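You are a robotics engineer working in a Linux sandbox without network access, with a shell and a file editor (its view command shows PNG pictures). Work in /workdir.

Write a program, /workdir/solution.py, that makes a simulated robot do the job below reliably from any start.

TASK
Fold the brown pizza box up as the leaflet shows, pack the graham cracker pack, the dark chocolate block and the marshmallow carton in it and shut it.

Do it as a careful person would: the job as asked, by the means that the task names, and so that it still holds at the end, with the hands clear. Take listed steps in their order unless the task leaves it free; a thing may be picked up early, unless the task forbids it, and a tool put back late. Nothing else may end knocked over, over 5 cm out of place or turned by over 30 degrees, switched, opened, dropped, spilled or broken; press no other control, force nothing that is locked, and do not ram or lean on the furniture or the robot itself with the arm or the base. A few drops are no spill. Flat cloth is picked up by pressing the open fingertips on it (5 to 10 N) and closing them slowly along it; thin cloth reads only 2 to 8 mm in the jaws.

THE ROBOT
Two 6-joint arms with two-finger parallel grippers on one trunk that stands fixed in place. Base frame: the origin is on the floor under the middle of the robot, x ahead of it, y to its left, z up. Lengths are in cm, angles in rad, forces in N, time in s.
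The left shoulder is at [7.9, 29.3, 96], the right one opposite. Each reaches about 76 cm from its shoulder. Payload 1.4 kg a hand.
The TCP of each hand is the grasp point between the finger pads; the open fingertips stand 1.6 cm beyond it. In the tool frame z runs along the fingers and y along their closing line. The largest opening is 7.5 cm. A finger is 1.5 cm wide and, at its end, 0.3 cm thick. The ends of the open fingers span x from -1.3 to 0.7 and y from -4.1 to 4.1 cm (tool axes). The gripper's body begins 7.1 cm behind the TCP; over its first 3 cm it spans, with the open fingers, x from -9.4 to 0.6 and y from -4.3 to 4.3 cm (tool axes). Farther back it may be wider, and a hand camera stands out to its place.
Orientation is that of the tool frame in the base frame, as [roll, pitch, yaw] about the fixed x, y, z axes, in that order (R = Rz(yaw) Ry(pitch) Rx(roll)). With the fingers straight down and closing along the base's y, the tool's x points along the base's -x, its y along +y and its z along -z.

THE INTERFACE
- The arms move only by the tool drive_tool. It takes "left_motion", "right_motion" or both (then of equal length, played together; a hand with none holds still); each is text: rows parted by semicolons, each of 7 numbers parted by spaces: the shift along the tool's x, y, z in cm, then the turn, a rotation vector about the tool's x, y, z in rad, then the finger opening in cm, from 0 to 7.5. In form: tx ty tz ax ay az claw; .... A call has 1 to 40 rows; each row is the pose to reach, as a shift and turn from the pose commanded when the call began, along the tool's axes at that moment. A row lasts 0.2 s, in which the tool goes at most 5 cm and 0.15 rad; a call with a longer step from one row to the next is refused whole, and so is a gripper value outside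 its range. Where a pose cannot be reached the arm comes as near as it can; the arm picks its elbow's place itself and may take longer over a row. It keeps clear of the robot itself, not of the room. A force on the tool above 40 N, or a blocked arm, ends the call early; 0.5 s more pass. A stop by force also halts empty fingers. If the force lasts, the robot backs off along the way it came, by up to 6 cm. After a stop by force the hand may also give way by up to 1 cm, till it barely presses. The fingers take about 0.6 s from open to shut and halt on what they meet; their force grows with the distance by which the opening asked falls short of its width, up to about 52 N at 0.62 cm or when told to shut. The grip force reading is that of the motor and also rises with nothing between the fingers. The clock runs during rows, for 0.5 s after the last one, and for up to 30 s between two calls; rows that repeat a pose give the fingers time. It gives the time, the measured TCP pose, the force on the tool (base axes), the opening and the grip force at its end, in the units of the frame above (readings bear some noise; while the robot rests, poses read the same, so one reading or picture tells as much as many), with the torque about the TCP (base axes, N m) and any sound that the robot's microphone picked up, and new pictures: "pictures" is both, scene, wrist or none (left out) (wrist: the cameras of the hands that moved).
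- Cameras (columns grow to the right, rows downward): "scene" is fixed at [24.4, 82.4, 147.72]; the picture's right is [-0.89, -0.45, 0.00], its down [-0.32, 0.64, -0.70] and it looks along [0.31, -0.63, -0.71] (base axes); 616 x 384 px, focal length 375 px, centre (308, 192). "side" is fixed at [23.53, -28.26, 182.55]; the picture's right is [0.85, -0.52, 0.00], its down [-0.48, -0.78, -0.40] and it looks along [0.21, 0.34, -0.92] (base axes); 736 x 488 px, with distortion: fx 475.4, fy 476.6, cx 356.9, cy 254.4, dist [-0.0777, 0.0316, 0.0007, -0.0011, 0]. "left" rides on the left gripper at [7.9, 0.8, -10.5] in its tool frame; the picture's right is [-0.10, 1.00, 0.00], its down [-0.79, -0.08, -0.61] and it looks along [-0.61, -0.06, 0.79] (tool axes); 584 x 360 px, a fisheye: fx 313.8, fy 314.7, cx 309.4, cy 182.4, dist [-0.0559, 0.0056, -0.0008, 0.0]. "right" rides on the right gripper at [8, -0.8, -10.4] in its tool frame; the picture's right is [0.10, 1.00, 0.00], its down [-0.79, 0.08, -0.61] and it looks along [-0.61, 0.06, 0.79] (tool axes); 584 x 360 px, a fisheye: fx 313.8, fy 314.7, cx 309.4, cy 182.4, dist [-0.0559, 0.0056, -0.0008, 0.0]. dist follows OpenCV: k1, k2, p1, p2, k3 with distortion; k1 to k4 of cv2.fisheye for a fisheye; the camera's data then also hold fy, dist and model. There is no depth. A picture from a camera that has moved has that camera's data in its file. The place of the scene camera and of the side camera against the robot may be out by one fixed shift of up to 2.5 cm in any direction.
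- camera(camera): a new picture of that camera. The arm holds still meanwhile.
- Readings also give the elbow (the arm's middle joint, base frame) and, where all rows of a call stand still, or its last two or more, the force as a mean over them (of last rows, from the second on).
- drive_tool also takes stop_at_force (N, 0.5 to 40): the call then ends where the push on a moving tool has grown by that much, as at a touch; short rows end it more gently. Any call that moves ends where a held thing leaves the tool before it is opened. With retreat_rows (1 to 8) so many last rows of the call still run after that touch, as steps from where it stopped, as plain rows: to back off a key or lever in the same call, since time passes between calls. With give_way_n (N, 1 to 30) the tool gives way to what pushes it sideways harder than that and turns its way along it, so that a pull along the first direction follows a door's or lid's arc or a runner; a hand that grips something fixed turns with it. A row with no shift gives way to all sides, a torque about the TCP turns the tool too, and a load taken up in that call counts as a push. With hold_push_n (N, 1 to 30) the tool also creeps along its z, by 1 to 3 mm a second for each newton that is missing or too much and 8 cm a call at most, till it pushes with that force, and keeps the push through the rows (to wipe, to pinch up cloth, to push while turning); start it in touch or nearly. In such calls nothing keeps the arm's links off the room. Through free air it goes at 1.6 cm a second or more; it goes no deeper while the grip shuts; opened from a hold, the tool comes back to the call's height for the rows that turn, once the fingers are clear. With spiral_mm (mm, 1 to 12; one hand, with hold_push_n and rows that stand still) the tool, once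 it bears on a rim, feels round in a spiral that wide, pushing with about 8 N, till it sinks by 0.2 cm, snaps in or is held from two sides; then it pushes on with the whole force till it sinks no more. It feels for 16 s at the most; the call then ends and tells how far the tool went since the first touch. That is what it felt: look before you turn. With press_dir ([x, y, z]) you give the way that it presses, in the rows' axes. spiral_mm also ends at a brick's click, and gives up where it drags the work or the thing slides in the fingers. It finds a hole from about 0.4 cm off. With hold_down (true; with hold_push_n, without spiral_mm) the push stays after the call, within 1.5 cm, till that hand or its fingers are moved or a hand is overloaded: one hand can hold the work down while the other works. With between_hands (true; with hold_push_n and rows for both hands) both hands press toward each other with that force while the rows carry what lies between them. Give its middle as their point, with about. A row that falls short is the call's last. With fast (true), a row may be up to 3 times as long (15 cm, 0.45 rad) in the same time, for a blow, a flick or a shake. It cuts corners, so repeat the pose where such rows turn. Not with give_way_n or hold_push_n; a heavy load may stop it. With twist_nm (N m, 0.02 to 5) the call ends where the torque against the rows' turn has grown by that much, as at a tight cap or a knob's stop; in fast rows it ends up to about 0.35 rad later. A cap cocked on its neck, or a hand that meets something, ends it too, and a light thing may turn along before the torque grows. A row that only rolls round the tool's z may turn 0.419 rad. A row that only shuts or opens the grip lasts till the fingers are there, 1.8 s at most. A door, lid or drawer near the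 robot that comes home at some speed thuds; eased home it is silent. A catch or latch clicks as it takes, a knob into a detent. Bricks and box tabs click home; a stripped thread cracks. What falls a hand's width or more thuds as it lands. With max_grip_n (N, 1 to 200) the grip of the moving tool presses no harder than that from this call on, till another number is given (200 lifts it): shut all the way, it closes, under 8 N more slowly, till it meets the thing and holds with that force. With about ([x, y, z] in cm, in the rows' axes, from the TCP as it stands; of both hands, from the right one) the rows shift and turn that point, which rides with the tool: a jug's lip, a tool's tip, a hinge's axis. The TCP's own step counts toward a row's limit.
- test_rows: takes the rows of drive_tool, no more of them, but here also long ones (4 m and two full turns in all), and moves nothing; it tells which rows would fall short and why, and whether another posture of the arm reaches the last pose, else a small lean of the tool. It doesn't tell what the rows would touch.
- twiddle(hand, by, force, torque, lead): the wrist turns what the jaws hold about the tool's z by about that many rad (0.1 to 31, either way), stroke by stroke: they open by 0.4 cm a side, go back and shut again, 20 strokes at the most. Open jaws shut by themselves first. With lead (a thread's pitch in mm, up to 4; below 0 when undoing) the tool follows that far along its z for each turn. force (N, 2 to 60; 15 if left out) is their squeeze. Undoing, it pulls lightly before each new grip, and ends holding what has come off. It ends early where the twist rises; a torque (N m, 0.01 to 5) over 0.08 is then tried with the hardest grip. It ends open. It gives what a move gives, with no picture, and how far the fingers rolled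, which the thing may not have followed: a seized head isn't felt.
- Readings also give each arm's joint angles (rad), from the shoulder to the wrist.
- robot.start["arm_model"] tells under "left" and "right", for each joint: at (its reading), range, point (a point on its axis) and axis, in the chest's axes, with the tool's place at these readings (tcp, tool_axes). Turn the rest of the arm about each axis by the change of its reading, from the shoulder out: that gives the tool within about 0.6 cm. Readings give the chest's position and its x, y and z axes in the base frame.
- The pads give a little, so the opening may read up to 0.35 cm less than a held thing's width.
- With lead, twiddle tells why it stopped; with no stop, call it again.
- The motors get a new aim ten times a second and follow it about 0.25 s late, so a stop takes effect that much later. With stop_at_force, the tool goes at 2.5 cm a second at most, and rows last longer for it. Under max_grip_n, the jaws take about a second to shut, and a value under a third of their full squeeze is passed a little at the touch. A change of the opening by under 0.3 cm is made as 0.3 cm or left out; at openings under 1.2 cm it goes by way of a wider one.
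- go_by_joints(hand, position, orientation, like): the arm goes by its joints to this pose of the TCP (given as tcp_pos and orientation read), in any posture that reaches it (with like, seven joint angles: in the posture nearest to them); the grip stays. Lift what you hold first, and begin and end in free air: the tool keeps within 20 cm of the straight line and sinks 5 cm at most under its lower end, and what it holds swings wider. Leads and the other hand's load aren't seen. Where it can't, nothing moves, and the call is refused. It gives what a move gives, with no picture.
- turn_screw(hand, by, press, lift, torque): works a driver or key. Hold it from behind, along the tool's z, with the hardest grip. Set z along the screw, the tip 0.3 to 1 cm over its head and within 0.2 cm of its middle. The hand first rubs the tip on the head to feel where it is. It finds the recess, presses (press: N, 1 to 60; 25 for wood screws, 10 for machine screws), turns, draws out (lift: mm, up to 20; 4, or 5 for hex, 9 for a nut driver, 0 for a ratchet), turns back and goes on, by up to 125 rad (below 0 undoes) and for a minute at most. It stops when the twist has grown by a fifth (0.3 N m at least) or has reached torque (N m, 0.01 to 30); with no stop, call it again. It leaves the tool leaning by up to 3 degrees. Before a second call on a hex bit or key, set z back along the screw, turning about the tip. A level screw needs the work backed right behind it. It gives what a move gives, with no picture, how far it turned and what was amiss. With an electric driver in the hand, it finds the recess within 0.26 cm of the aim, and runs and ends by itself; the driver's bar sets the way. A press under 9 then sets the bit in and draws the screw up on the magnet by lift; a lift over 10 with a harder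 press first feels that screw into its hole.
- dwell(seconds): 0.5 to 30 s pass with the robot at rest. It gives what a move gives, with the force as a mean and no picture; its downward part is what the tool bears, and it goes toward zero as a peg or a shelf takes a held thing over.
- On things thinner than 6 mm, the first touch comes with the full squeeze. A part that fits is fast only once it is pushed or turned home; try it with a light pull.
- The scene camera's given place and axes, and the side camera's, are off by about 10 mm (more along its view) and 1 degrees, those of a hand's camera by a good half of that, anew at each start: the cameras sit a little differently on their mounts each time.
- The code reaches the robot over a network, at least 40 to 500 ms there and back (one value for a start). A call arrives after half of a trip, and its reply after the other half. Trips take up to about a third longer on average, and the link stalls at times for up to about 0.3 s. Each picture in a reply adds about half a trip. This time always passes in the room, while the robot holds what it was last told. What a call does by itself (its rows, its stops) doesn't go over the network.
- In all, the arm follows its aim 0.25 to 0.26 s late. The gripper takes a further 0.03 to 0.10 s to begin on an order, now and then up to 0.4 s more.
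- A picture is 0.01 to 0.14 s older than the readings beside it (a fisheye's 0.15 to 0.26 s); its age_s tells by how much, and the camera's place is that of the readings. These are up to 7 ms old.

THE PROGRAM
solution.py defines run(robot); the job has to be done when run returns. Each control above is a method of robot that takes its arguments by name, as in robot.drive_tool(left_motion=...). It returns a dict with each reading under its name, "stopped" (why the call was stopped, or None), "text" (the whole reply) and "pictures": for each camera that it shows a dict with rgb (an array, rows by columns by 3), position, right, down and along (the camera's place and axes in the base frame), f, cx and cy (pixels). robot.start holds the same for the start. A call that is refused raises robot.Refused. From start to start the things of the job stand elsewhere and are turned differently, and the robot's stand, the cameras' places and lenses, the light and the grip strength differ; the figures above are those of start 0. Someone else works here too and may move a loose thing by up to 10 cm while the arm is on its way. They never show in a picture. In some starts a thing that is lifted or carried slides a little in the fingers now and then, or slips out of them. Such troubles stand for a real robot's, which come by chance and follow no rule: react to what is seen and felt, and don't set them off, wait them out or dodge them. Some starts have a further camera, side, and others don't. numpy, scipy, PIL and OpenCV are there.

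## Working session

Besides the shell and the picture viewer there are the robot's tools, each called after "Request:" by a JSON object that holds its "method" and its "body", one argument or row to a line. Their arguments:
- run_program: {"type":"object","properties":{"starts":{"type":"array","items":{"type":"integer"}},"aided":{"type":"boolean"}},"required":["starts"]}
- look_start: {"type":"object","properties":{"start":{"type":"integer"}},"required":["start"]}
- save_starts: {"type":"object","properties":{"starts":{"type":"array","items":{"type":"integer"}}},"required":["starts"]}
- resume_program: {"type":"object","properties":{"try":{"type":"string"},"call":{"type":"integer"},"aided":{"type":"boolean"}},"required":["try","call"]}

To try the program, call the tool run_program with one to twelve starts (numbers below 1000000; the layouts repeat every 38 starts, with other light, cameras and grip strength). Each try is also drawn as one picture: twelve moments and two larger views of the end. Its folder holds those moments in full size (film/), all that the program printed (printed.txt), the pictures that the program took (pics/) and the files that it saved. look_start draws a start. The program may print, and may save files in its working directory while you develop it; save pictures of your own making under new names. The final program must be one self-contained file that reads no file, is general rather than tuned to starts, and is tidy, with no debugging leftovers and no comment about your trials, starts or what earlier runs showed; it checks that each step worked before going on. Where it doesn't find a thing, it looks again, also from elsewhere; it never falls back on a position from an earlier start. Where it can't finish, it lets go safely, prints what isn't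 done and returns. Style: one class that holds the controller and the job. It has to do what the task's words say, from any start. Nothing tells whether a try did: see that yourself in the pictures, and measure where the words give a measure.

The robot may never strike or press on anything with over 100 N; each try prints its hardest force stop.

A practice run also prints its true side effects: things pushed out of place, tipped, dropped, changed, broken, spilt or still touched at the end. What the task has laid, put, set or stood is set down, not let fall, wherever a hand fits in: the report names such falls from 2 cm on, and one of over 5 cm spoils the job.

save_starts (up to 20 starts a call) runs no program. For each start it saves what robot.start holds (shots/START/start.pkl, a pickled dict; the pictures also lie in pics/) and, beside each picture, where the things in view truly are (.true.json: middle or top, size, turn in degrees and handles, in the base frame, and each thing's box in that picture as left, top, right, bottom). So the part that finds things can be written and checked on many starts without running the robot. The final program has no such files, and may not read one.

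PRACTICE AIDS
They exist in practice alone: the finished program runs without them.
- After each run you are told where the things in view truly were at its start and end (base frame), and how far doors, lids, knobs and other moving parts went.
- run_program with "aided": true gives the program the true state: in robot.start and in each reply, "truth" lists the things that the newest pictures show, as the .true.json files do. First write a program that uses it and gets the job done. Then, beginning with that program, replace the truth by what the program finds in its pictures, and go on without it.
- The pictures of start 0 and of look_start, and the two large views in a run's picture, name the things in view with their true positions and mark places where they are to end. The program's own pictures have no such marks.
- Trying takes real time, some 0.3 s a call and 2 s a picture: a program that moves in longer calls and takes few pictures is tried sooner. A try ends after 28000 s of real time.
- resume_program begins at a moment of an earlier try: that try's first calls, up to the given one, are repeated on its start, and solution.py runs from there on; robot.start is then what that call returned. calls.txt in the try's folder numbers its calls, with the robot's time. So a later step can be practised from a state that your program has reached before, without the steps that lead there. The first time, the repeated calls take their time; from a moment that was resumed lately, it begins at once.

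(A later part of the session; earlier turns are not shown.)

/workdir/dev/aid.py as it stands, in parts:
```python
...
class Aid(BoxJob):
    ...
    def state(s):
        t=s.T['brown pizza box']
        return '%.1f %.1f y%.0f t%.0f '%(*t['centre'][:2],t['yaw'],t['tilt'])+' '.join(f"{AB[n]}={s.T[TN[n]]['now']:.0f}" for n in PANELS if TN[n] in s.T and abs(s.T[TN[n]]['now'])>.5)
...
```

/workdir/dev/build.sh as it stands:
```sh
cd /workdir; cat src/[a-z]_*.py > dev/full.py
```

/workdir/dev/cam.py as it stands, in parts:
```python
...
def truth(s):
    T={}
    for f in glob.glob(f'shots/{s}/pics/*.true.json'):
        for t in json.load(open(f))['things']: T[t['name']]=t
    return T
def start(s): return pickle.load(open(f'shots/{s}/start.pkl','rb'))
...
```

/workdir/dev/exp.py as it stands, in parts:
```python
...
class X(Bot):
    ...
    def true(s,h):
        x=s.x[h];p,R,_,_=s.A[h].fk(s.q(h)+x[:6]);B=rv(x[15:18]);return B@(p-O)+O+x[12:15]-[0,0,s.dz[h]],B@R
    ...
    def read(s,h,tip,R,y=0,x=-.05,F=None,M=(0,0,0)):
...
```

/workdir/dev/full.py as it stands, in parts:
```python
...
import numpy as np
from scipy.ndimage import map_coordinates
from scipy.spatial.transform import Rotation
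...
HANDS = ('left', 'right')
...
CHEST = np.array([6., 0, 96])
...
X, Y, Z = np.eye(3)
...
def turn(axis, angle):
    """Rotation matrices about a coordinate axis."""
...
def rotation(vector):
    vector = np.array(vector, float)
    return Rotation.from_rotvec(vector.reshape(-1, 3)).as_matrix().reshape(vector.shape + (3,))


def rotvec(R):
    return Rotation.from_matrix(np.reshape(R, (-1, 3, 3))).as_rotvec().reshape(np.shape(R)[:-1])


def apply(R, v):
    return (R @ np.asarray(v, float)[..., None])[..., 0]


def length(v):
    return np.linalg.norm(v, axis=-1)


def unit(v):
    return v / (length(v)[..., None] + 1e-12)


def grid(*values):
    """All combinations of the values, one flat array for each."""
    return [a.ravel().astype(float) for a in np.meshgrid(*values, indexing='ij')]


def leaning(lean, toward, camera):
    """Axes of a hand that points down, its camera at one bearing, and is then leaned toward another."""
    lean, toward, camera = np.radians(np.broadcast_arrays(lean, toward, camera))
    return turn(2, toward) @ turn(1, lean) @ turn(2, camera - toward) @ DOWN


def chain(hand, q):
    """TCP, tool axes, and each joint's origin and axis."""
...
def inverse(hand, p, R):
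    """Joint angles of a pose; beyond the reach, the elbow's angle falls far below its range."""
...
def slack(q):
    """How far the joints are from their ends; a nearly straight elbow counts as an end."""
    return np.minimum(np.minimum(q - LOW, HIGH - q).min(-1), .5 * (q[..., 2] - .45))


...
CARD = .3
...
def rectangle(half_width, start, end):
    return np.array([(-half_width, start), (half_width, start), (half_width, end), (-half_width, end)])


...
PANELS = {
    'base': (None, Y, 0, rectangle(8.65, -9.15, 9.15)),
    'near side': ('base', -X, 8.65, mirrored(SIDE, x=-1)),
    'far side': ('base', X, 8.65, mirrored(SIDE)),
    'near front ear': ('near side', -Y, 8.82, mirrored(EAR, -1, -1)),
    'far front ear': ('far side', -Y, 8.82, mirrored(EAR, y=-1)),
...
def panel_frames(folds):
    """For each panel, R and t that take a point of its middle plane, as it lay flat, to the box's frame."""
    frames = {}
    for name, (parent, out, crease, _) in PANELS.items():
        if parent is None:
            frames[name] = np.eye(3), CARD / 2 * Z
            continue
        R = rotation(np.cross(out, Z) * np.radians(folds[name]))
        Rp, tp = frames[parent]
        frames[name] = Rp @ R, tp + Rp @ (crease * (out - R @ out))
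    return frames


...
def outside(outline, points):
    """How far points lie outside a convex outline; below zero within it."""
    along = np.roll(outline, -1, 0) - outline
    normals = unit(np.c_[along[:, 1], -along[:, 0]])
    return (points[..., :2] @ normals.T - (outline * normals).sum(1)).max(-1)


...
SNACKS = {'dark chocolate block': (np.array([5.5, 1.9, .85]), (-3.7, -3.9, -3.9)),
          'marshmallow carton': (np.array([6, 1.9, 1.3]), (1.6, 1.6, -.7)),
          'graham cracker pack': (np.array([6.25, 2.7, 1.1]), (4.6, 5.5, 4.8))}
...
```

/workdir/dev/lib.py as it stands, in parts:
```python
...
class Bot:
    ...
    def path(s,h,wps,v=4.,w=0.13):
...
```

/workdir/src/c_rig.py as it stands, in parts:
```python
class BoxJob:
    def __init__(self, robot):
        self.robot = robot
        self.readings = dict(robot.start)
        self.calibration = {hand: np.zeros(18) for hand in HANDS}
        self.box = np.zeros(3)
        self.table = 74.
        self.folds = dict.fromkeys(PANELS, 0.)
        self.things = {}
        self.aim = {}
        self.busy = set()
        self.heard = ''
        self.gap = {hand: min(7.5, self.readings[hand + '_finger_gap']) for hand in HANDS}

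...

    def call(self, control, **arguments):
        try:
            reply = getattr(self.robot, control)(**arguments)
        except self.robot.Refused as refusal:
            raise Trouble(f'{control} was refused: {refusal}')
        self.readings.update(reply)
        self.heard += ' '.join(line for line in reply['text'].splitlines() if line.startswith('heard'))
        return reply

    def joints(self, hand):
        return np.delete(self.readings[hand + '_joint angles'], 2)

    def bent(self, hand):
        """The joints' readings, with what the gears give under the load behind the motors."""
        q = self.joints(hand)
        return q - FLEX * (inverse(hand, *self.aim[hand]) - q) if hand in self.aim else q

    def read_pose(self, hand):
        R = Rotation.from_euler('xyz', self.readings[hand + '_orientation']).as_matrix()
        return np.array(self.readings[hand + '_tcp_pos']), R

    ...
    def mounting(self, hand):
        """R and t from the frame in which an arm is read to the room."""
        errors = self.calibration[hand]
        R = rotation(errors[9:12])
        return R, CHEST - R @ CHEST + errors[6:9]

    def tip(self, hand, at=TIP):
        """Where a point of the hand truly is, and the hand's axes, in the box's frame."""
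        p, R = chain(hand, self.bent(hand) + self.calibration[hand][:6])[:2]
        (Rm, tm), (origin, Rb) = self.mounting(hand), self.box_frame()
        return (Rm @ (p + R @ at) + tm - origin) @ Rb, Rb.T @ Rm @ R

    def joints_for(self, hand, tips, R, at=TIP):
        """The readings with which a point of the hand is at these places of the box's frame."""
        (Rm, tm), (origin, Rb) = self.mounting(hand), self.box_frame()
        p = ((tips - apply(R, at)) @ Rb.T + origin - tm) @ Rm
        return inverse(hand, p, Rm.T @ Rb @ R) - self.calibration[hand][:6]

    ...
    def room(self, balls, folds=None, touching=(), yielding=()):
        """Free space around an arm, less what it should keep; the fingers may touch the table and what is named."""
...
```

View /workdir/view/a.png

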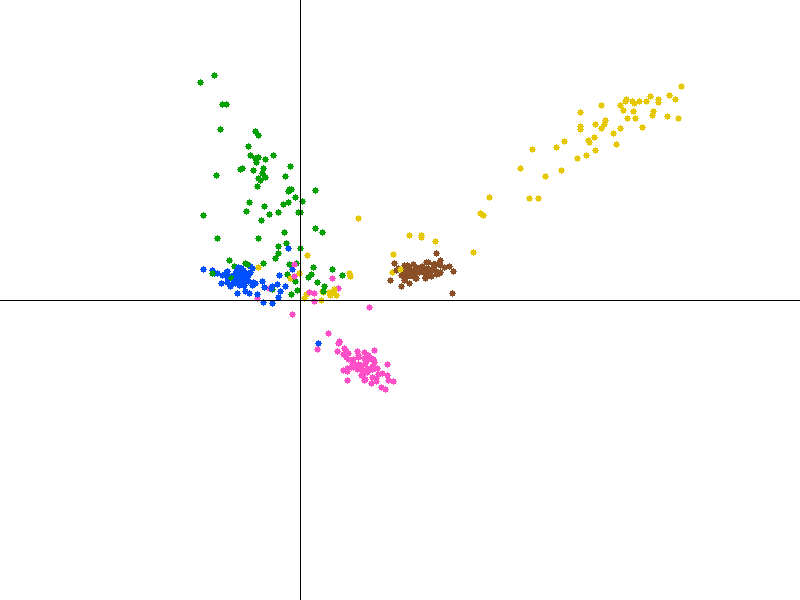

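View /workdir/view/b.png

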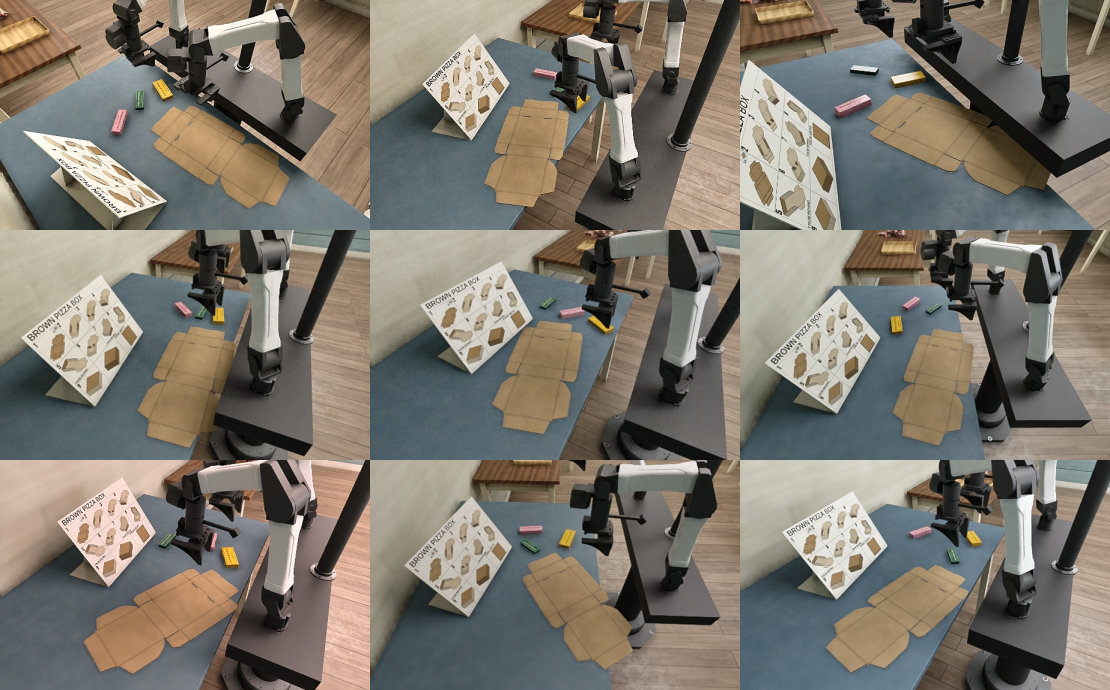

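```bash
cd /workdir; python3 - <<'P'
import sys;sys.path.insert(0,'dev')
from cam import *
data,st=pickle.load(open('dev/cal37.pkl','rb'))
print(len(data),data[0].keys(),data[0]['cam'].keys(),data[0]['q'],data[0]['g'],[sum(d['h']==h for d in data) for h in('left','right')])
s=start(37);print(s['pictures']['left']['position'],s['pictures']['left']['right'],s['pictures']['left']['model'],s['pictures']['side']['model'],s['pictures']['scene'].keys())
print([ (k,truth(k)[n]) for k in (37,5) for n in truth(k) if 'leaf' in n or 'table' in n])
print(sum('side' in start(k)['pictures'] for k in range(38)))
ims=[data[i]['cam']['rgb'] for i in (0,7,15,22)]
cv2.imwrite('view/b.png',np.vstack([np.hstack(ims[i:i+2]) for i in (0,2)])[...,::-1])
P
head -c 600 runs/071_start37/calls.txt; ls runs/071_start37/pics | head
```

```text
44 dict_keys(['h', 'cam', 'pose', 'q', 'g', 'cmd', 'cm', 'dR', 'dp', 'ap', 'cov', 'n', 'mad']) dict_keys(['position', 'right', 'down', 'along', 'f', 'cx', 'cy', 'fy', 'dist', 'model', 'age_s', 'rgb']) [0.766 0.66  1.342 0.93  1.693 0.045] 7.5 [22, 22]
[ 19.17  -0.13 106.24] [ 1.010e-01  9.949e-01 -6.000e-04] fisheye radial dict_keys(['position', 'right', 'down', 'along', 'f', 'cx', 'cy', 'age_s', 'rgb'])
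[]
38
1 0.2 s camera
2 0.6 s camera
3 1.7 s go_by_joints
4 5.0 s drive_tool
5 5.9 s go_by_joints
6 7.3 s drive_tool
7 12.5 s drive_tool
8 14.2 s drive_tool
9 18.0 s drive_tool
10 20.4 s drive_tool
11 25.8 s drive_tool
12 27.3 s drive_tool
13 31.4 s drive_tool
14 33.0 s drive_tool
15 33.2 s camera
16 33.6 s camera
17 35.5 s go_by_joints
18 40.2 s drive_tool
19 41.2 s go_by_joints
20 45.8 s drive_tool
21 47.5 s drive_tool
22 50.1 s drive_tool
23 55.4 s drive_tool
24 56.8 s drive_tool
25 59.4 s drive_tool
26 60.8 s drive_tool
27 61.7 s drive_tool
28 63.1 s drive_tool
29 64.5 s drive_tool
30 65.8 s driv387_side.json
387_side.png
388_side.json
388_side.png
399_side.json
399_side.png
411_side.json
411_side.png
422_side.json
422_side.png
```

View /workdir/view/b.png

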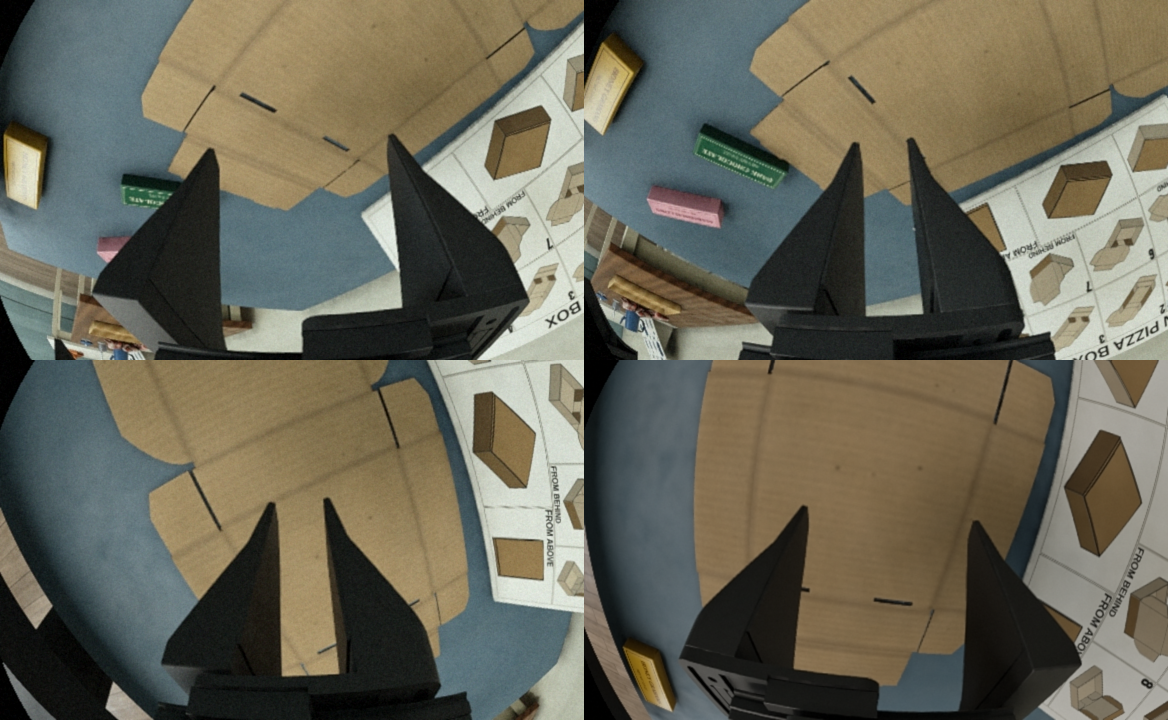

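```bash
cd /workdir; python3 - <<'P'
import json,glob
for s in (37,5):
  for t in json.load(open(f'shots/{s}/pics/000_side.true.json'))['things']:
    if 'pizza box' not in t['name'][:15] or 'sheet' in t['name']: print(s,t)
print([t['name'] for t in json.load(open(f'shots/37/pics/000_scene.true.json'))['things']][-8:])
P
cat > src/b_view.py <<'P'


# ---------------------------------------------------------------- pictures

LEAFLET_SLOPE, LEAFLET_HALF = 1.1, np.array([21, 9.7, 13.3])
# the flat, convex plates of each thing: outlines and half thickness
PLATES = {'box': ([outline for *_, outline in PANELS.values()], CARD / 2), 'leaflet': ([rectangle(21, 0, 29.7)], .1),
          **{name: ([rectangle(half[0], -half[1], half[1])], half[2]) for name, (half, _) in SNACKS.items()}}
# hues in degrees and least saturation
COLOURS = {'box': (-8, 16, .25), 'dark chocolate block': (65, 140, .15), 'marshmallow carton': (-75, -14, .15), 'graham cracker pack': (15, 45, .65)}
# everything that is estimated from pictures, and how well it is known at first
ARM_ERRORS = [.05] * 6 + [1] * 3 + [.02] * 3 + [.7] * 3 + [.02] * 3
UNKNOWNS = {'left': ARM_ERRORS, 'right': ARM_ERRORS, 'scene': [2] * 3 + [.02] * 3, 'side': [2] * 3 + [.02] * 3, 'shake': [.06] * 3 + [.003] * 3, 'table': [3],
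            **dict.fromkeys(PLATES, [0] * 3), **dict.fromkeys(PANELS, [0])}
SLOTS = {name: np.arange(end - len(errors), end) for (name, errors), end in zip(UNKNOWNS.items(), np.cumsum([*map(len, UNKNOWNS.values())]))}


def rim_samples(outlines, step=.6):
    """Evenly spaced points round plates: the plate's number, the point and the way out."""
    samples = []
    for number, outline in enumerate(outlines):
        for a, b in zip(outline, np.roll(outline, -1, 0)):
            count, along = int(length(b - a) / step), unit(b - a)
            samples += [(number, (*(a + t * (b - a)), 0), (along[1], -along[0], 0)) for t in (np.arange(count) + .5) / max(count, 1)]
    return [np.array(column) for column in zip(*samples)]


RIMS = {thing: rim_samples(outlines) for thing, (outlines, _) in PLATES.items()}


def pixels(picture, points):
    """Where points of a camera's frame appear; those behind it land far outside."""
    x, y, z = np.moveaxis(points, -1, 0)
    k, r = picture.get('dist', [0] * 5), np.hypot(x, y) + 1e-9
    angle = np.arctan2(r, z)
    if picture.get('model') == 'fisheye':
        scale = angle * np.polyval([*k[3::-1], 1], angle ** 2) / r
        u, v = x * scale, y * scale
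    else:
        u, v = x / r * np.tan(np.minimum(angle, 1)), y / r * np.tan(np.minimum(angle, 1))
        square = u * u + v * v
        scale = np.polyval([k[4], k[1], k[0], 1], square)
        u, v = u * scale + 2 * k[2] * u * v + k[3] * (square + 2 * u * u), v * scale + k[2] * (square + 2 * v * v) + 2 * k[3] * u * v
    return np.stack([picture['cx'] + picture['f'] * u, picture['cy'] + picture.get('fy', picture['f']) * v], -1)


def sample(image, uv):
    """An image's values at the nearest pixels, zero beyond its border."""
    u, v = np.moveaxis(np.rint(uv).astype(int), -1, 0)
    return image[v.clip(0, image.shape[0] - 1), u.clip(0, image.shape[1] - 1)] * ((u >= 0) & (u < image.shape[1]) & (v >= 0) & (v < image.shape[0]))


def colour_maps(rgb):
    """Sorts a picture's pixels by colour. For each thing: 1 where it has that colour, -1 on bare table, else 0."""
    smooth = cv2.GaussianBlur(rgb.astype(np.float32), (0, 0), .8)
    red, green, blue = np.moveaxis(np.log(smooth + 6), -1, 0)
    warm, lush, light = red - blue, green - (red + blue) / 2, smooth.mean(-1)
    bluish = (warm < -.06) & (np.abs(lush - .06) < .09) & (light > 45)
    if bluish.mean() > .04:
        warm, lush = warm - np.clip(np.median(warm[bluish]) + .26, -.15, .15), lush - np.median(lush[bluish]) + .06
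    table = (warm < -.11) & (np.abs(lush - .055) < .085) & (light > 22)
    top = np.zeros(table.shape, np.uint8)
    count, labels, stats, _ = cv2.connectedComponentsWithStats(cv2.erode((table & (light > 40)).astype(np.uint8), np.ones((3, 3))))
    large = np.flatnonzero(stats[1:, 4] > stats[1:, 4].max(initial=0) / 8) + 1
    if count > 1:
        cv2.fillConvexPoly(top, cv2.convexHull(cv2.findNonZero(np.isin(labels, large).astype(np.uint8))), 1)
    hue, saturation = np.degrees(np.arctan2(lush, warm)), np.hypot(lush, warm)
    maps = {thing: (hue > low) & (hue < high) & (saturation > least) & (light > 18) & ~table for thing, (low, high, least) in COLOURS.items()}
    maps['leaflet'] = (saturation < .22) & (warm > -.05) & (light > 110)
    maps = {thing: 1. * (own & (top > 0) if thing == 'box' else own) - table for thing, own in maps.items()}
    return {**maps, 'table': table, 'top': top, 'smooth': smooth}


def find_edges(picture, thing, uv, normals, widths):
    """How far along each normal a thing's colour gives way to the table's; nan where it does not within the width."""
    steps = np.arange(-widths.max() - 5, widths.max() + 5.1, .5)
    spots = (uv[:, None] + steps[:, None] * normals[:, None]).astype(np.float32)
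    profiles = cv2.remap(picture['smooth'], spots, None, cv2.INTER_LINEAR)
    own, k = sample(picture[thing], spots), np.arange(10, len(steps) - 10)
    inner = (own[:, k - 5] > 0) | (own[:, k - 8] > 0) if thing in COLOURS else own[:, k - 7] > 0
    valid = inner & (own[:, k - 7] >= 0) & (own[:, k + 6] < 0) & (own[:, k + 10] < 0) & (np.abs(steps[k]) <= widths[:, None])
    tint = profiles @ np.array([-.9, 1.6, -.7] if thing == 'dark chocolate block' else [1, 0, -.8], np.float32)
    fall = (tint[:, k - 2] - tint[:, k + 2]) * valid
    best, rows = fall.argmax(1).clip(1, len(k) - 2), np.arange(len(uv))
    before, peak, after = (fall[rows, best + i] for i in (-1, 0, 1))
    offsets = steps[k][best] + .25 * np.clip((before - after) / np.minimum(before - 2 * peak + after, -1e-6), -1, 1)
    return np.where((peak > 3) & (before > 0) & (after > 0), offsets, np.nan)


def find_fingertip(picture, guess, reach=32):
    """The top of the dark finger that rises into a window round a pixel."""
    u, v = np.rint(guess).astype(int)
    window = cv2.resize(picture['smooth'][v - reach:v + reach + 14, u - reach:u + reach].max(-1), None, fx=4, fy=4, interpolation=cv2.INTER_CUBIC)
    level, dark = cv2.threshold(window.clip(0, 255).astype(np.uint8), 0, 1, cv2.THRESH_OTSU + cv2.THRESH_BINARY_INV)
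    count, labels, stats, _ = cv2.connectedComponentsWithStats(dark)
    rising = [k for k in range(1, count) if stats[k, 1] + stats[k, 3] == len(window) and 4 < stats[k, 1] < len(window) - 40]
    if not rising:
        return np.full(2, np.nan)
    finger = labels == max(rising, key=lambda k: stats[k, 4])
    top = np.argmax(finger.sum(1) >= 8)
    return (np.array([np.flatnonzero(finger[top + 6]).mean(), top]) + .5) / 4 - .5 + [u - reach, v - reach]
P
cat > src/d_see.py <<'P'

    # ------------------------------------------------------------ seeing

    def value(self, name):
        return self.state[SLOTS[name]]

    def assume(self, name, value=None, doubt=0.):
        """Sets an unknown, or keeps its value, and forgets how well it was known."""
        slots = SLOTS[name]
        if value is not None:
            self.state[slots] = value
        self.spread[slots], self.spread[:, slots] = 0, 0
        self.spread[slots, slots] = np.square(doubt)

    def plates(self, thing):
        """R and t of each plate of a thing, in the room."""
        x, y, yaw = self.value(thing)
        if thing == 'box':
            R, t = map(np.array, zip(*panel_frames(self.folds).values()))
        elif thing == 'leaflet':
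            R, t = turn(0, LEAFLET_SLOPE)[None], -LEAFLET_HALF[1] * Y[None]
        else:
            R, t = np.eye(3)[None], (PLATES[thing][1] + CARD * (thing in self.packed)) * Z[None]
        return turn(2, yaw) @ R, t @ turn(2, yaw).T + (x, y, self.table)

    def picture(self, camera):
        picture = self.call('camera', camera=camera)['pictures'][camera]
        return self.develop(camera, picture)

    def develop(self, camera, picture):
        picture = {**picture, **colour_maps(picture['rgb']), 'name': camera, 'pose': pose_of(picture)}
        if camera in HANDS:
            (offset, mount), (position, axes) = self.mounts[camera], picture['pose']
            picture['joints'] = self.bent(camera, inverse(camera, position - axes @ mount.T @ offset, axes @ mount.T))
        return picture

    def camera_pose(self, picture):
        name, errors, shake = picture['name'], self.value(picture['name']), self.value('shake')
        if name in HANDS:
            (p, R, *_), (Rm, tm), (offset, mount) = chain(name, picture['joints'] + errors[:6]), self.mounting(name), self.mounts[name]
            position, axes = Rm @ (p + R @ (offset + errors[12:15])) + tm, Rm @ R @ rotation(errors[15:]) @ mount
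        else:
            position, axes = picture['pose'][0] + errors[:3], picture['pose'][1] @ rotation(errors[3:])
        return position + shake[:3], axes @ rotation(shake[3:])

    def project(self, picture, points):
        position, axes = self.camera_pose(picture)
        return pixels(picture, (points - position) @ axes)

    def silhouette(self, picture, thing):
        """Points of a thing's outline in a picture: their plates' numbers, places on these, in the room, and the way out."""
        (outlines, half), (plate, local, out), (R, t) = PLATES[thing], RIMS[thing], self.plates(thing)
        eye, out, normal = self.camera_pose(picture)[0], apply(R[plate], out), R[plate, :, 2]
        rays = apply(R[plate], local) + t[plate] - eye
        side = np.sign((rays * normal).sum(1) * (rays * out).sum(1))[:, None]
        local, rays = local - side * half * Z, rays - side * half * normal
        away = unit(np.cross(np.cross(normal, out), rays))
        away *= np.sign((away * (out - side * normal)).sum(1))[:, None]
        free = sample(np.ones(picture['table'].shape, bool), self.project(picture, eye + rays))
        for outline, Rp, tp in zip(outlines, R, t):
            start, way = (eye - tp) @ Rp, (rays + .55 * away) @ Rp
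            for face in (-half, half):
                free &= outside(outline, start + (face - start[2]) / (way[:, 2:] + 1e-9) * way) > .05
        return plate[free], local[free], eye + rays[free], away[free]

    def slopes(self, function, slots):
        """The derivatives of a function of the estimates."""
        first, columns = function(), []
        for slot in slots:
            self.state[slot] += 1e-4
            columns.append((function() - first) / 1e-4)
            self.state[slot] -= 1e-4
        return np.stack(columns, -1)

    def correct(self, before, slots, slopes, misses, noise, scale):
        """A robust Kalman step from the earlier estimates, with misses measured at the present ones."""
        (state, spread), known = before, np.isfinite(misses)
        slopes, left = slopes[known], misses[known]
        misses = left + slopes @ (self.state - state)[slots]
        for loosening in (9, 3, 1, 1):
            weighted = slopes.T / (noise ** 2 * (1 + (left / scale / loosening) ** 2))
            gain = spread[:, slots] @ np.linalg.inv(np.eye(len(slots)) + weighted @ slopes @ spread[np.ix_(slots, slots)])
            step = gain @ weighted @ misses
            left = misses - slopes @ step[slots]
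        spread = spread - gain @ weighted @ slopes @ spread[slots]
        self.state, self.spread = state + step, (spread + spread.T) / 2

    def fit(self, picture, thing):
        """Brings the estimates in line with a thing's outline; gives the number of points that agree, below zero if it is not there."""
        self.assume('shake', 0, UNKNOWNS['shake'])
        before = self.state.copy(), self.spread.copy()
        slots = np.concatenate([SLOTS[name] for name in (picture['name'], 'shake', 'table', thing, *(PANELS if thing == 'box' else ()))])
        slots, widest = slots[self.spread[slots, slots] > 0], None
        while widest is None or widest > 3:
            plate, local, points, away = self.silhouette(picture, thing)
            if len(plate) < 6:
                self.state, self.spread = before
                return 0
            uv = self.project(picture, points)
            along = unit(self.project(picture, points + .01 * np.cross(away, unit(points - self.camera_pose(picture)[0]))) - uv)
            normals = along[:, ::-1] * [1, -1]
            normals *= np.sign((normals * (self.project(picture, points + .01 * away) - uv)).sum(1))[:, None]

            def outward():
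                R, t = self.plates(thing)
                return (self.project(picture, apply(R[plate], local) + t[plate]) * normals).sum(1)

            slopes = self.slopes(outward, slots)
            widths = np.clip(3 * np.sqrt((slopes @ before[1][np.ix_(slots, slots)] * slopes).sum(1)), 3, 60)
            widest = max(widths.max(), 6) if widest is None else max(widest / 2, 3)
            misses = find_edges(picture, thing, uv, normals, np.minimum(widths + 2, widest))
            self.correct(before, slots, slopes, misses, max(1, widest / 6) * np.sqrt(1 + len(plate) / 60), max(1, widest / 5))
        inner, outer = (sample(picture[thing], uv + side * (4 + .25 * picture['f'] / length(points - self.camera_pose(picture)[0]))[:, None] * normals) for side in (-1, 1))
        agree, deny = (np.abs(misses) < 2).sum(), ((inner < 0) | (outer > 0) & (thing != 'leaflet')).sum()
        self.last = picture, uv, misses, normals, (inner < 0) | (outer > 0)
        if agree < 6 or deny > .4 * agree:
            self.state, self.spread = before
            return -deny if deny > 8 else 0
        self.assume('shake', 0)
        return agree

    def fit_fingers(self, picture):
        """The fingertips in a hand's picture tell how its camera is mounted."""
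        hand, half = picture['name'], self.readings[picture['name'] + '_finger_gap'] / 2 + .15
        slots, (offset, mount) = SLOTS[hand][12:], self.mounts[hand]

        def corners():
            errors = self.value(hand)
            return pixels(picture, (np.array([(.7, -half, 1.6), (.7, half, 1.6)]) - offset - errors[12:15]) @ rotation(errors[15:]) @ mount)

        misses = np.array([find_fingertip(picture, uv) - uv for uv in corners()]).ravel()
        slopes = self.slopes(corners, slots).reshape(4, -1)
        expected = np.sqrt(4 + (slopes @ self.spread[np.ix_(slots, slots)] * slopes).sum(1))
        if (np.abs(misses) < 3 * expected).all():
            self.correct((self.state, self.spread), slots, slopes, misses, 1.5, expected)

    def search(self, thing, pictures, poses, step):
        """Puts a thing at the one of many poses at which its colour best fills its outline, on bare table; gives the score."""
        origin, yaw, scores = np.r_[self.value(thing)[:2], 0], self.value(thing)[2], np.zeros(len(poses))
        (plate, local, out), (R, t) = RIMS[thing], self.plates(thing)
        for picture in pictures:
            if thing == 'box' and max(self.folds.values()) > 5:
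                points, away = self.silhouette(picture, thing)[2:]
            else:
                free = np.all([outside(outline, local + out) > .3 for outline in PLATES[thing][0]], 0)
                points, away = (apply(R[plate], local) + t[plate])[free], apply(R[plate], out)[free]
            every, evidence = max(1, len(points) // 30), cv2.blur(picture[thing], (3, 3))
            for offset, weight in ((-.8 * step, 1), (1.4 * step, -1)):
                marks = (points + offset * away - origin)[::every] @ turn(2, yaw)
                for part in np.array_split(np.arange(len(poses)), len(poses) // 5000 + 1):
                    moved = marks @ np.swapaxes(turn(2, poses[part, 2]), 1, 2) + (poses[part] * [1, 1, 0])[:, None]
                    scores[part] += weight * sample(evidence, self.project(picture, moved)).sum(1) / max(len(marks), 30) / 2
        self.assume(thing, poses[scores.argmax()], (step, step, .1))
        return scores.max()

    def coverage(self, pictures):
        """How much of the card in the pictures the box covers, less the table that it would hide."""
        total, (R, t), (plate, local, _) = 0, self.plates('box'), RIMS['box']
        points = apply(R[plate], local) + t[plate]
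        for picture in pictures:
            uv, mask = np.rint(self.project(picture, points)).astype(np.int32), np.zeros(picture['table'].shape, np.uint8)
            cv2.polylines(mask, [uv[plate == number] for number in range(len(PANELS))], True, 1)
            for number in range(len(PANELS)):
                cv2.fillPoly(mask, [uv[plate == number]], 1)
            total += picture['box'][mask > 0].sum() * (length(self.camera_pose(picture)[0] - t[0]) / picture['f']) ** 2
        return total
P
python3 - <<'P'
s=open('/workdir/src/c_rig.py').read()
a=s.index("        self.calibration = {hand");b=s.index("        self.aim = {}")
s=s[:a]+"""        self.state = np.zeros(sum(map(len, SLOTS.values())))
        self.spread = np.diag(np.concatenate([*UNKNOWNS.values()]) ** 2.)
        self.state[SLOTS['table']] = CHEST[2] - 22
        self.found, self.packed = set(), set()
        self.mounts = {}
        for hand in HANDS:
            (p, R), (position, axes) = self.read_pose(hand), pose_of(robot.start['pictures'][hand])
            self.mounts[hand] = (position - p) @ R, R.T @ axes
"""+s[b:]
s=s.replace("""    def call(self, control""","""    @property
    def box(self):
        return self.value('box')

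    @property
    def table(self):
        return self.value('table')[0]

    @property
    def folds(self):
        return {name: self.state[SLOTS[name][0]] for name in PANELS}

    @property
    def things(self):
        \"\"\"Blocks round the leaflet and the snacks that have been found.\"\"\"
        halves = {name: SNACKS[name][0] if name in SNACKS else LEAFLET_HALF for name in self.found}
        return {name: (np.r_[self.value(name)[:2], self.table + half[2]], turn(2, self.value(name)[2]), half) for name, half in halves.items()}

    def call(self, control""")
s=s.replace("""    def bent(self, hand):
        \"\"\"The joints' readings, with what the gears give under the load behind the motors.\"\"\"
        q = self.joints(hand)
""","""    def bent(self, hand, q):
        \"\"\"The joints' readings, with what the gears give under the load behind the motors.\"\"\"
""").replace("self.bent(hand) + self.calibration[hand][:6]","self.bent(hand, self.joints(hand)) + self.calibration[hand][:6]").replace("self.calibration[hand]","self.value(hand)")
open('/workdir/src/c_rig.py','w').write(s)
s=open('/workdir/src/b_view.py').read()
s=s.replace("def pixels(picture","""def pose_of(picture):
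    \"\"\"A camera's place and axes as its picture tells them.\"\"\"
    return np.array(picture['position']), Rotation.from_matrix(np.array([picture[axis] for axis in ('right', 'down', 'along')]).T).as_matrix()


def pixels(picture""")
open('/workdir/src/b_view.py','w').write(s)
s=open('/workdir/src/a_head.py').read()
s=s.replace("        R = rotation(np.cross(out, Z) * np.radians(folds[name]))\n","        R = turn(int(out[0] != 0), (out[1] - out[0]) * np.radians(folds[name]))\n")
open('/workdir/src/a_head.py','w').write(s)
P
sed -i 's/self.calibration\[hand\]/self.value(hand)/' src/i_pack.py
bash dev/build.sh
cat > dev/t35.py <<'P'
import sys;sys.path.insert(0,'/workdir/dev')
from full import *
import pickle,time
from cam import truth,start
np.set_printoptions(precision=2,suppress=True,linewidth=200)
data,st=pickle.load(open('dev/cal37.pkl','rb'))
class F: start=st
b=BoxJob(F);t0=time.time()
fixed=[b.develop(c,st['pictures'][c]) for c in('scene','side')]
P=np.array(grid(np.arange(20,70,2),np.arange(-30,46,2),np.radians(np.arange(-180,180,6)))).T
print(b.search('box',fixed[:1],P,2),b.box,time.time()-t0)
for p in fixed: print(b.fit(p,'box'),b.box,b.table,time.time()-t0)
x=pickle.load(open('dev/x37.pkl','rb'));ref=BoxJob(F);ref.assume('box',[46.6,2.2,np.radians(2)])
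for h in HANDS: ref.assume(h,np.r_[x[h][:6],x[h][12:18],x[h][6:12]])
def cmp(h):
    g=np.random.default_rng(0);tips=g.uniform([-18,-20,0],[4,30,5],(200,3));R=leaning(g.uniform(0,40,200),g.uniform(0,360,200),g.uniform(0,360,200))
    q=ref.joints_for(h,tips,R);ok=slack(q)>.1;out=[]
    for qq,t,A in zip(q[ok],tips[ok],R[ok]):
        b.readings[h+'_joint angles']=np.insert(qq,2,0);p,B=b.tip(h);out.append(np.r_[p-t,np.degrees(rotvec(B@A.T))])
    out=np.array(out);return out.mean(0),out.std(0)
for h in HANDS:
  D=[d for d in data if d['h']==h]
  for k,d in enumerate(D[int(sys.argv[1])::2]):
    p=b.develop(h,d['cam']);b.readings[h+'_finger_gap']=d['g'];b.fit_fingers(p);n=b.fit(p,'box');m=b.last[2]
    if k in(0,1,2,5,10): print(h,k,n,'mean %.2f sd %.2f'%(np.nanmean(m),np.nanstd(m)),b.box,'%.2f'%b.table,*cmp(h))
print(time.time()-t0)
P
python3 dev/t35.py 0
```

```text
37 {'name': 'graham cracker pack', 'centre': [22.1, -27.0, 75.1], 'size': [12.5, 5.4, 2.2], 'yaw': -92.0, 'tilt': 0, 'foot_top_z': [74.0, 76.2], 'box': [183, 219, 248, 256]}
37 {'name': 'dark chocolate block', 'centre': [40.6, -22.0, 74.8], 'size': [11.0, 3.8, 1.7], 'yaw': -162.0, 'tilt': 0, 'foot_top_z': [74.0, 75.7], 'box': [230, 294, 273, 352]}
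37 {'name': 'marshmallow carton', 'centre': [40.9, -37.2, 75.3], 'size': [12.0, 3.8, 2.6], 'yaw': -142.0, 'tilt': 0, 'foot_top_z': [74.0, 76.6], 'box': [145, 310, 204, 366]}
5 {'name': 'graham cracker pack', 'centre': [41.2, -7.1, 75.1], 'size': [12.5, 5.4, 2.2], 'yaw': -100.0, 'tilt': 0, 'foot_top_z': [74.0, 76.2], 'box': [406, 232, 479, 287]}
5 {'name': 'dark chocolate block', 'centre': [66.2, -16.3, 74.8], 'size': [11.0, 3.8, 1.7], 'yaw': 9.0, 'tilt': 0, 'foot_top_z': [74.0, 75.7], 'box': [376, 115, 428, 163]}
5 {'name': 'marshmallow carton', 'centre': [50.5, -20.2, 75.3], 'size': [12.0, 3.8, 2.6], 'yaw': -70.0, 'tilt': 0, 'foot_top_z': [74.0, 76.6], 'box': [441, 155, 490, 215]}
['brown pizza box front wall', 'brown pizza box wall top', 'brown pizza box inner wall', 'brown pizza box back wall', 'brown pizza box left lid wing', 'brown pizza box right side', 'brown pizza box right front ear', 'brown pizza box lid']
0.784313725490196 [46.  0.  0.] 0.6147854328155518
205 [46.23  0.21  0.  ] 74.67236961767159 0.6866464614868164
250 [46.73  1.03  0.02] 75.13393859623815 0.7564945220947266
left 0 77 mean 0.05 sd 0.48 [46.85  1.09  0.02] 75.15 [ 0.96  0.2   0.39 -0.7   1.13 -0.45] [0.34 0.24 0.53 0.3  0.33 0.09]
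left 1 108 mean 0.07 sd 0.38 [46.96  1.49  0.02] 75.62 [ 0.71 -0.22  0.07 -0.13  0.28  0.1 ] [0.25 0.27 0.6  0.51 0.56 0.2 ]
left 2 156 mean -0.13 sd 0.44 [47.46  1.39  0.02] 75.24 [ 0.6   0.04  0.13 -0.13  0.04  0.01] [0.32 0.14 0.31 0.4  0.35 0.09]
left 5 55 mean 0.01 sd 0.49 [47.91  1.75  0.02] 74.71 [ 0.03  0.06  0.17 -0.27 -0.13  0.32] [0.05 0.06 0.11 0.15 0.18 0.09]
left 10 166 mean 0.05 sd 0.63 [47.93  1.73  0.02] 74.53 [-0.05  0.04  0.24 -0.17 -0.25  0.22] [0.04 0.04 0.08 0.18 0.12 0.04]
right 0 58 mean -0.03 sd 0.32 [47.7   1.57  0.02] 74.42 [-0.63  0.46  0.04 -0.83 -2.06  0.63] [0.18 0.24 0.31 0.75 0.22 0.64]
right 1 195 mean -0.01 sd 0.58 [47.42  1.57  0.01] 74.25 [ 0.    0.11  0.36  0.42 -0.46 -0.14] [0.07 0.19 0.2  0.37 0.13 0.19]
right 2 191 mean 0.03 sd 0.60 [47.41  1.46  0.02] 74.27 [ 0.06  0.12  0.3   0.27 -0.25 -0.11] [0.1  0.16 0.15 0.18 0.19 0.13]
right 5 161 mean 0.16 sd 0.66 [47.31  1.47  0.01] 74.32 [ 0.04  0.12  0.23  0.24 -0.13  0.03] [0.03 0.08 0.13 0.13 0.08 0.09]
right 10 190 mean 0.19 sd 0.60 [47.26  1.52  0.01] 74.23 [-0.06 -0.08  0.2   0.18 -0.09  0.13] [0.03 0.03 0.03 0.08 0.1  0.01]
2.310164451599121
```

```bash
cd /workdir; cat >> dev/t35.py <<'P'
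R=[]
for d in data:
    h=d['h'];p=b.develop(h,d['cam']);keep=b.state.copy(),b.spread.copy()
    b.assume(h);b.assume('box');b.assume('table')
    plate,local,pts,away=b.silhouette(p,'box');uv=b.project(p,pts);n=unit(b.project(p,pts+.01*away)-uv)
    m=find_edges(p,'box',uv,n,np.full(len(uv),3.));eye=b.camera_pose(p)[0]
    o=RIMS['box'];R+=[np.c_[m,local[:,2],length(pts-eye),length(uv-[309,182]),away[:,2]]];b.state,b.spread=keep
R=np.concatenate(R);R=R[np.isfinite(R[:,0])]
for nm,k in(('far',R[:,1]>0),('near',R[:,1]<0)):
    for lo,hi in((0,25),(25,32),(32,40),(40,80)):
        j=k&(R[:,2]>lo)&(R[:,2]<hi);print(nm,lo,j.sum(),'%.2f %.2f'%(np.median(R[j,0]),R[j,0].std()))
P
python3 dev/t35.py 1 | tail -14; grep -h "land at\|shut .* at" runs/0[345]*/log.txt | head -8 | cut -c1-80
```

```text
right 0 109 mean 0.06 sd 0.55 [47.52  1.73  0.02] 74.33 [-0.4  -0.06  0.01  0.25 -1.01 -0.27] [0.08 0.23 0.24 0.52 0.11 0.31]
right 1 132 mean 0.08 sd 0.45 [47.43  1.57  0.02] 74.27 [-0.13 -0.07  0.13 -0.26 -0.56 -0.34] [0.1  0.22 0.15 0.33 0.12 0.26]
right 2 74 mean 0.09 sd 0.38 [47.2   1.46  0.01] 74.20 [-0.05  0.04  0.28  0.19 -0.21 -0.17] [0.07 0.08 0.09 0.23 0.13 0.08]
right 5 43 mean -0.04 sd 0.61 [47.15  1.36  0.01] 74.13 [-0.08  0.06  0.33  0.01 -0.03 -0.29] [0.13 0.06 0.06 0.15 0.07 0.06]
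right 10 186 mean -0.07 sd 0.68 [47.18  1.44  0.01] 74.24 [-0.07  0.05  0.26  0.04 -0.04 -0.14] [0.03 0.06 0.04 0.19 0.13 0.03]
2.2148311138153076
far 0 94 0.57 0.72
far 25 1049 0.13 1.08
far 32 1362 0.02 0.91
far 40 1426 -0.44 0.87
near 0 79 -0.07 1.17
near 25 388 0.49 1.05
near 32 159 0.16 1.10
near 40 182 -0.14 1.14
r shut 1.3 at [-7.7 -3.8  0. ] F 0 1 30 g6.8 | 46.5 2.1 y2 t0 
l shut 3.3 at [7.3 0.2 0.4] F -1 0 33 g6.3 | 37.8 10.3 y-1 t0 ns=77 nfe=-1 nbe=-
r shut 1.4 at [-7.8  0.3  0.1] F 0 1 30 g6.7 | 46.5 2.2 y2 t0 
r shut 1.5 at [-7.8 -4.  -0. ] F -1 1 28 g6.7 | 46.5 2.1 y1 t0 
r shut 1.7 at [ 7.6 -3.7  0.7] F 3 2 19 g6.8 | 44.7 3.5 y-5 t0 ns=33
#48 l shut 2.9 at [7.  4.3 0.5] F 0 -1 33 g6.5 | 39.1 9.9 y-1 t0 ns=70 fs=1
#119 r shut 1.9 at [ -0.2 -14.1   0.1] F 0 1 27 g6.7 | 38.8 9.7 y-1 t0 ns=63 fs=
#119 r shut 2.2 at [ -2.2 -15.1   0.1] F 2 2 28 g5.6 | 38.8 9.8 y-1 t0 ns=63 fs=
```

```bash
cd /workdir; cat >> src/d_see.py <<'P'

    def find(self, thing, pictures, near=None):
        """Searches for a thing round its last place, or on the whole table, and fits it; tells if it is there."""
        before, step = (self.state.copy(), self.spread.copy()), 1 if thing in SNACKS or near else 2
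        if near:
            poses = self.value(thing) + np.transpose(grid(*[np.arange(-near, near + .1)] * 2, np.radians(np.arange(-42, 43, 6))))
        else:
            yaws = np.arange(0, 180, 10) if thing in SNACKS else np.arange(-180, 180, 6)
            spots = np.transpose(grid(np.arange(14, 95, step), np.arange(-60, 60, step)))
            seen = [sample(cv2.dilate(picture[thing], np.ones((5, 5))), self.project(picture, np.c_[spots, np.full(len(spots), self.table + 1)])) > 0 for picture in pictures]
            spots = spots[np.any(seen, 0)]
            poses = np.c_[np.repeat(spots, len(yaws), 0), np.tile(np.radians(yaws), len(spots))]
        self.score = self.search(thing, pictures, poses, step) if len(poses) else 0
        if self.score > .5 and self.confirm(thing, pictures):
            return True
        self.state, self.spread = before
        return False

    def confirm(self, thing, pictures):
        """Fits a thing in each picture; tells if enough of its outline agrees."""
        self.counts = counts = np.array([self.fit(picture, thing) for picture in pictures])
        return counts.clip(0).sum() > max(12, -2 * counts.clip(None, 0).sum())

    def find_table(self, pictures):
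        """The outline of the table's top."""
        xs, ys = np.arange(5., 110), np.arange(-70., 80)
        cells = np.c_[(*grid(xs, ys), np.full(len(xs) * len(ys), self.table))]
        bare = np.any([sample(picture['table'] & (picture['top'] > 0), self.project(picture, cells)) for picture in pictures], 0)
        bare = cv2.morphologyEx(bare.reshape(len(xs), -1).astype(np.uint8), cv2.MORPH_OPEN, np.ones((5, 5)))
        corners = cells[bare.ravel() > 0, :2]
        self.top = corners[ConvexHull(corners).vertices]
P
sed -i 's/from scipy.ndimage import map_coordinates/from scipy.spatial import ConvexHull/' src/a_head.py; bash dev/build.sh
cat > dev/t36.py <<'P'
import sys;sys.path.insert(0,'/workdir/dev')
from full import *
import pickle,time
from cam import truth,start
np.set_printoptions(precision=1,suppress=True,linewidth=200)
ims=[]
for s in range(38):
  st=start(s);T=truth(s)
  class F: start=st
  b=BoxJob(F);t0=time.time()
  pics=[b.develop(c,st['pictures'][c]) for c in sys.argv[1].split(',')]
  o='%d'%s
  for th in ('box','leaflet',*SNACKS):
    ok=b.find(th,pics);t=T.get({'box':'brown pizza box'}.get(th,th));v=b.value(th)
    if th=='box': off=v[:2]-t['centre'][:2]
    if ok and th!='box': b.found.add(th)
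    o+=' | %s %s %.2f %s'%(th[:4],'' if ok else 'NO',b.score,b.counts)
    if t and ok:
        e=v[:2]-t['centre'][:2]-off*(th!='box');a=(np.degrees(v[2])-t['yaw']+90)%180-90
        if length(e)>(3 if th=='box' else 1.2) or abs(a)>5: o+=' ERR %s %.0f'%(e,a)
    if th=='leaflet': o+=str(v*[1,1,57.3])
  b.find_table(pics)
  if 'NO' in o or 'ERR' in o or s<2: print(o,'%.1f'%(time.time()-t0))
  if s in (1,4,7,11,15,17,22,24,33):
    p=pics[0];im=p['rgb'].copy()
    for th in PLATES:
        R,t=b.plates(th);pl,lo,_=RIMS[th]
        for u in b.project(p,apply(R[pl],lo)+t[pl])[::2]: cv2.circle(im,tuple(int(x) for x in u),1,(255,0,0),-1)
    cv2.polylines(im,[b.project(p,np.c_[b.top,np.full(len(b.top),b.table)]).astype(np.int32)],True,(255,255,0),2)
    ims.append(cv2.resize(im,(400,250),interpolation=cv2.INTER_AREA))
cv2.imwrite('view/b.png',np.vstack([np.hstack(ims[i:i+3]) for i in (0,3,6)])[...,::-1])
P
python3 dev/t36.py scene,side
```

```text
0 | box  1.51 [236 161] | leaf  1.38 [124 137][ 84.7  31.9 -83.7] | dark  1.33 [10 47] | mars  1.54 [49 51] | grah  1.09 [ 0 38] 1.6
1 | box  1.61 [242 186] | leaf  1.17 [-29 157][ 73.7  -1.8 -81.3] | dark  1.63 [40 24] | mars  1.87 [52 52] | grah  1.87 [42 27] 1.2
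3 | box  1.54 [243 227] | leaf  1.08 [101 139][ 84.4  23.3 -97.5] | dark  1.91 [26 47] ERR [1.4 0.1] -0 | mars  1.80 [51 49] ERR [1.3 0.3] -0 | grah  1.26 [57  0] 1.5
4 | box  1.15 [156 133] | leaf  1.45 [122 190][ 87.5   9.7 -77.5] | dark  1.20 [ 0 38] | mars  1.40 [46 52] ERR [0.9 0.9] -1 | grah  1.39 [19 32] ERR [0.8 1.4] -1 1.2
5 | box  1.41 [183 183] | leaf  1.23 [ 96 141][ 90.2  19.8 -78.9] | dark  1.90 [29 29] ERR [0.7 1. ] -1 | mars  1.57 [36 51] ERR [1.1 1.4] 0 | grah  1.67 [20 31] ERR [0.8 1.4] 0 1.3
6 | box  1.38 [167 203] | leaf  1.52 [132 164][ 81.5  24.  -96.6] | dark  1.25 [27 24] ERR [ 2.  -1.1] 3 | mars  1.51 [48 52] ERR [ 1.7 -0.4] -0 | grah NO 0.50 [48 52] 1.4
7 | box  0.92 [174  71] | leaf  1.25 [ 87 178][  73.8   12.1 -100.4] | dark  0.81 [ 0 13] ERR [1.4 0. ] -0 | mars  1.54 [40 47] | grah  1.33 [33 27] 1.3
10 | box  1.18 [148 159] | leaf  1.27 [130 131][ 83.4  30.3 -91.7] | dark  1.23 [15  0] ERR [ 1.7 -0.2] -1 | mars  1.33 [45 43] | grah  1.09 [ 0 28] 1.3
11 | box  1.32 [166 166] | leaf  1.34 [128 202][ 70.3  28.9 -82.3] | dark  1.72 [29 40] ERR [2. 0.] -1 | mars  1.63 [52 43] ERR [2.2 0.2] -0 | grah  1.34 [40 11] ERR [2.1 0.6] 1 1.2
12 | box  1.15 [210 210] | leaf  1.32 [110 190][ 80.6  18.7 -85.1] | dark  1.64 [30 48] ERR [1.2 0.3] 1 | mars  1.78 [52 52] ERR [1.3 0.6] 0 | grah  1.33 [18 31] 1.1
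15 | box  1.28 [240 210] | leaf  1.35 [110 192][ 83.3  20.6 -93.3] | dark  1.78 [41 48] ERR [ 1.3 -0.2] 0 | mars  1.42 [46 52] | grah  1.63 [27 35] 1.0
18 | box  1.75 [260 259] | leaf  1.12 [123 145][  86.9    6.5 -106.5] | dark  1.39 [28  0] | mars  1.85 [52 36] | grah NO 0.30 [52 36] 1.2
21 | box  1.41 [249 242] | leaf  0.87 [111 120][ 73.   26.4 -97.3] | dark  1.40 [24 14] | mars  1.26 [39 50] | grah  1.18 [ 6 33] ERR [0.2 1.4] 0 1.5
26 | box  1.52 [233 235] | leaf  1.33 [130 158][  80.5   19.3 -103.4] | dark  1.03 [ 0 42] | mars  1.88 [52 45] | grah NO 0.49 [52 45] 1.9
27 | box  1.51 [247 262] | leaf  1.29 [122 129][ 78.7   6.8 -88.1] | dark  1.72 [23 47] ERR [ 1.6 -0.1] -0 | mars  1.61 [48 50] | grah  1.41 [36 32] ERR [1.4 0. ] -0 1.5
32 | box  1.64 [208 236] | leaf  1.26 [130 134][ 67.9  19.4 -90.1] | dark  1.62 [20 44] ERR [ 1.6 -0. ] -0 | mars  1.45 [52 42] ERR [1.6 0.2] -1 | grah  1.21 [47 17] ERR [2.1 0.5] -1 1.3
33 | box  1.56 [245 218] | leaf  1.21 [110 143][ 80.9  23.9 -83. ] | dark  0.92 [37  0] | mars  1.19 [50 49] ERR [-0.8  1. ] -0 | grah  1.24 [34 16] ERR [-0.8  1. ] 1 1.6
34 | box  1.27 [186 215] | leaf  1.36 [133 224][  74.3   23.4 -105.7] | dark  1.52 [22 42] ERR [ 2.  -0.7] 1 | mars  1.16 [15 42] ERR [ 1.7 -0.8] -0 | grah  1.13 [31  0] ERR [ 1.7 -0.5] 1 1.6
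35 | box  1.19 [-52 187] | leaf  1.30 [126 190][ 80.8  26.5 -79.6] | dark  1.71 [45 47] ERR [2.8 0.4] 0 | mars  1.83 [52 49] ERR [3.1 0.3] 1 | grah  1.44 [30 16] ERR [3.  0.4] 1 1.7
```

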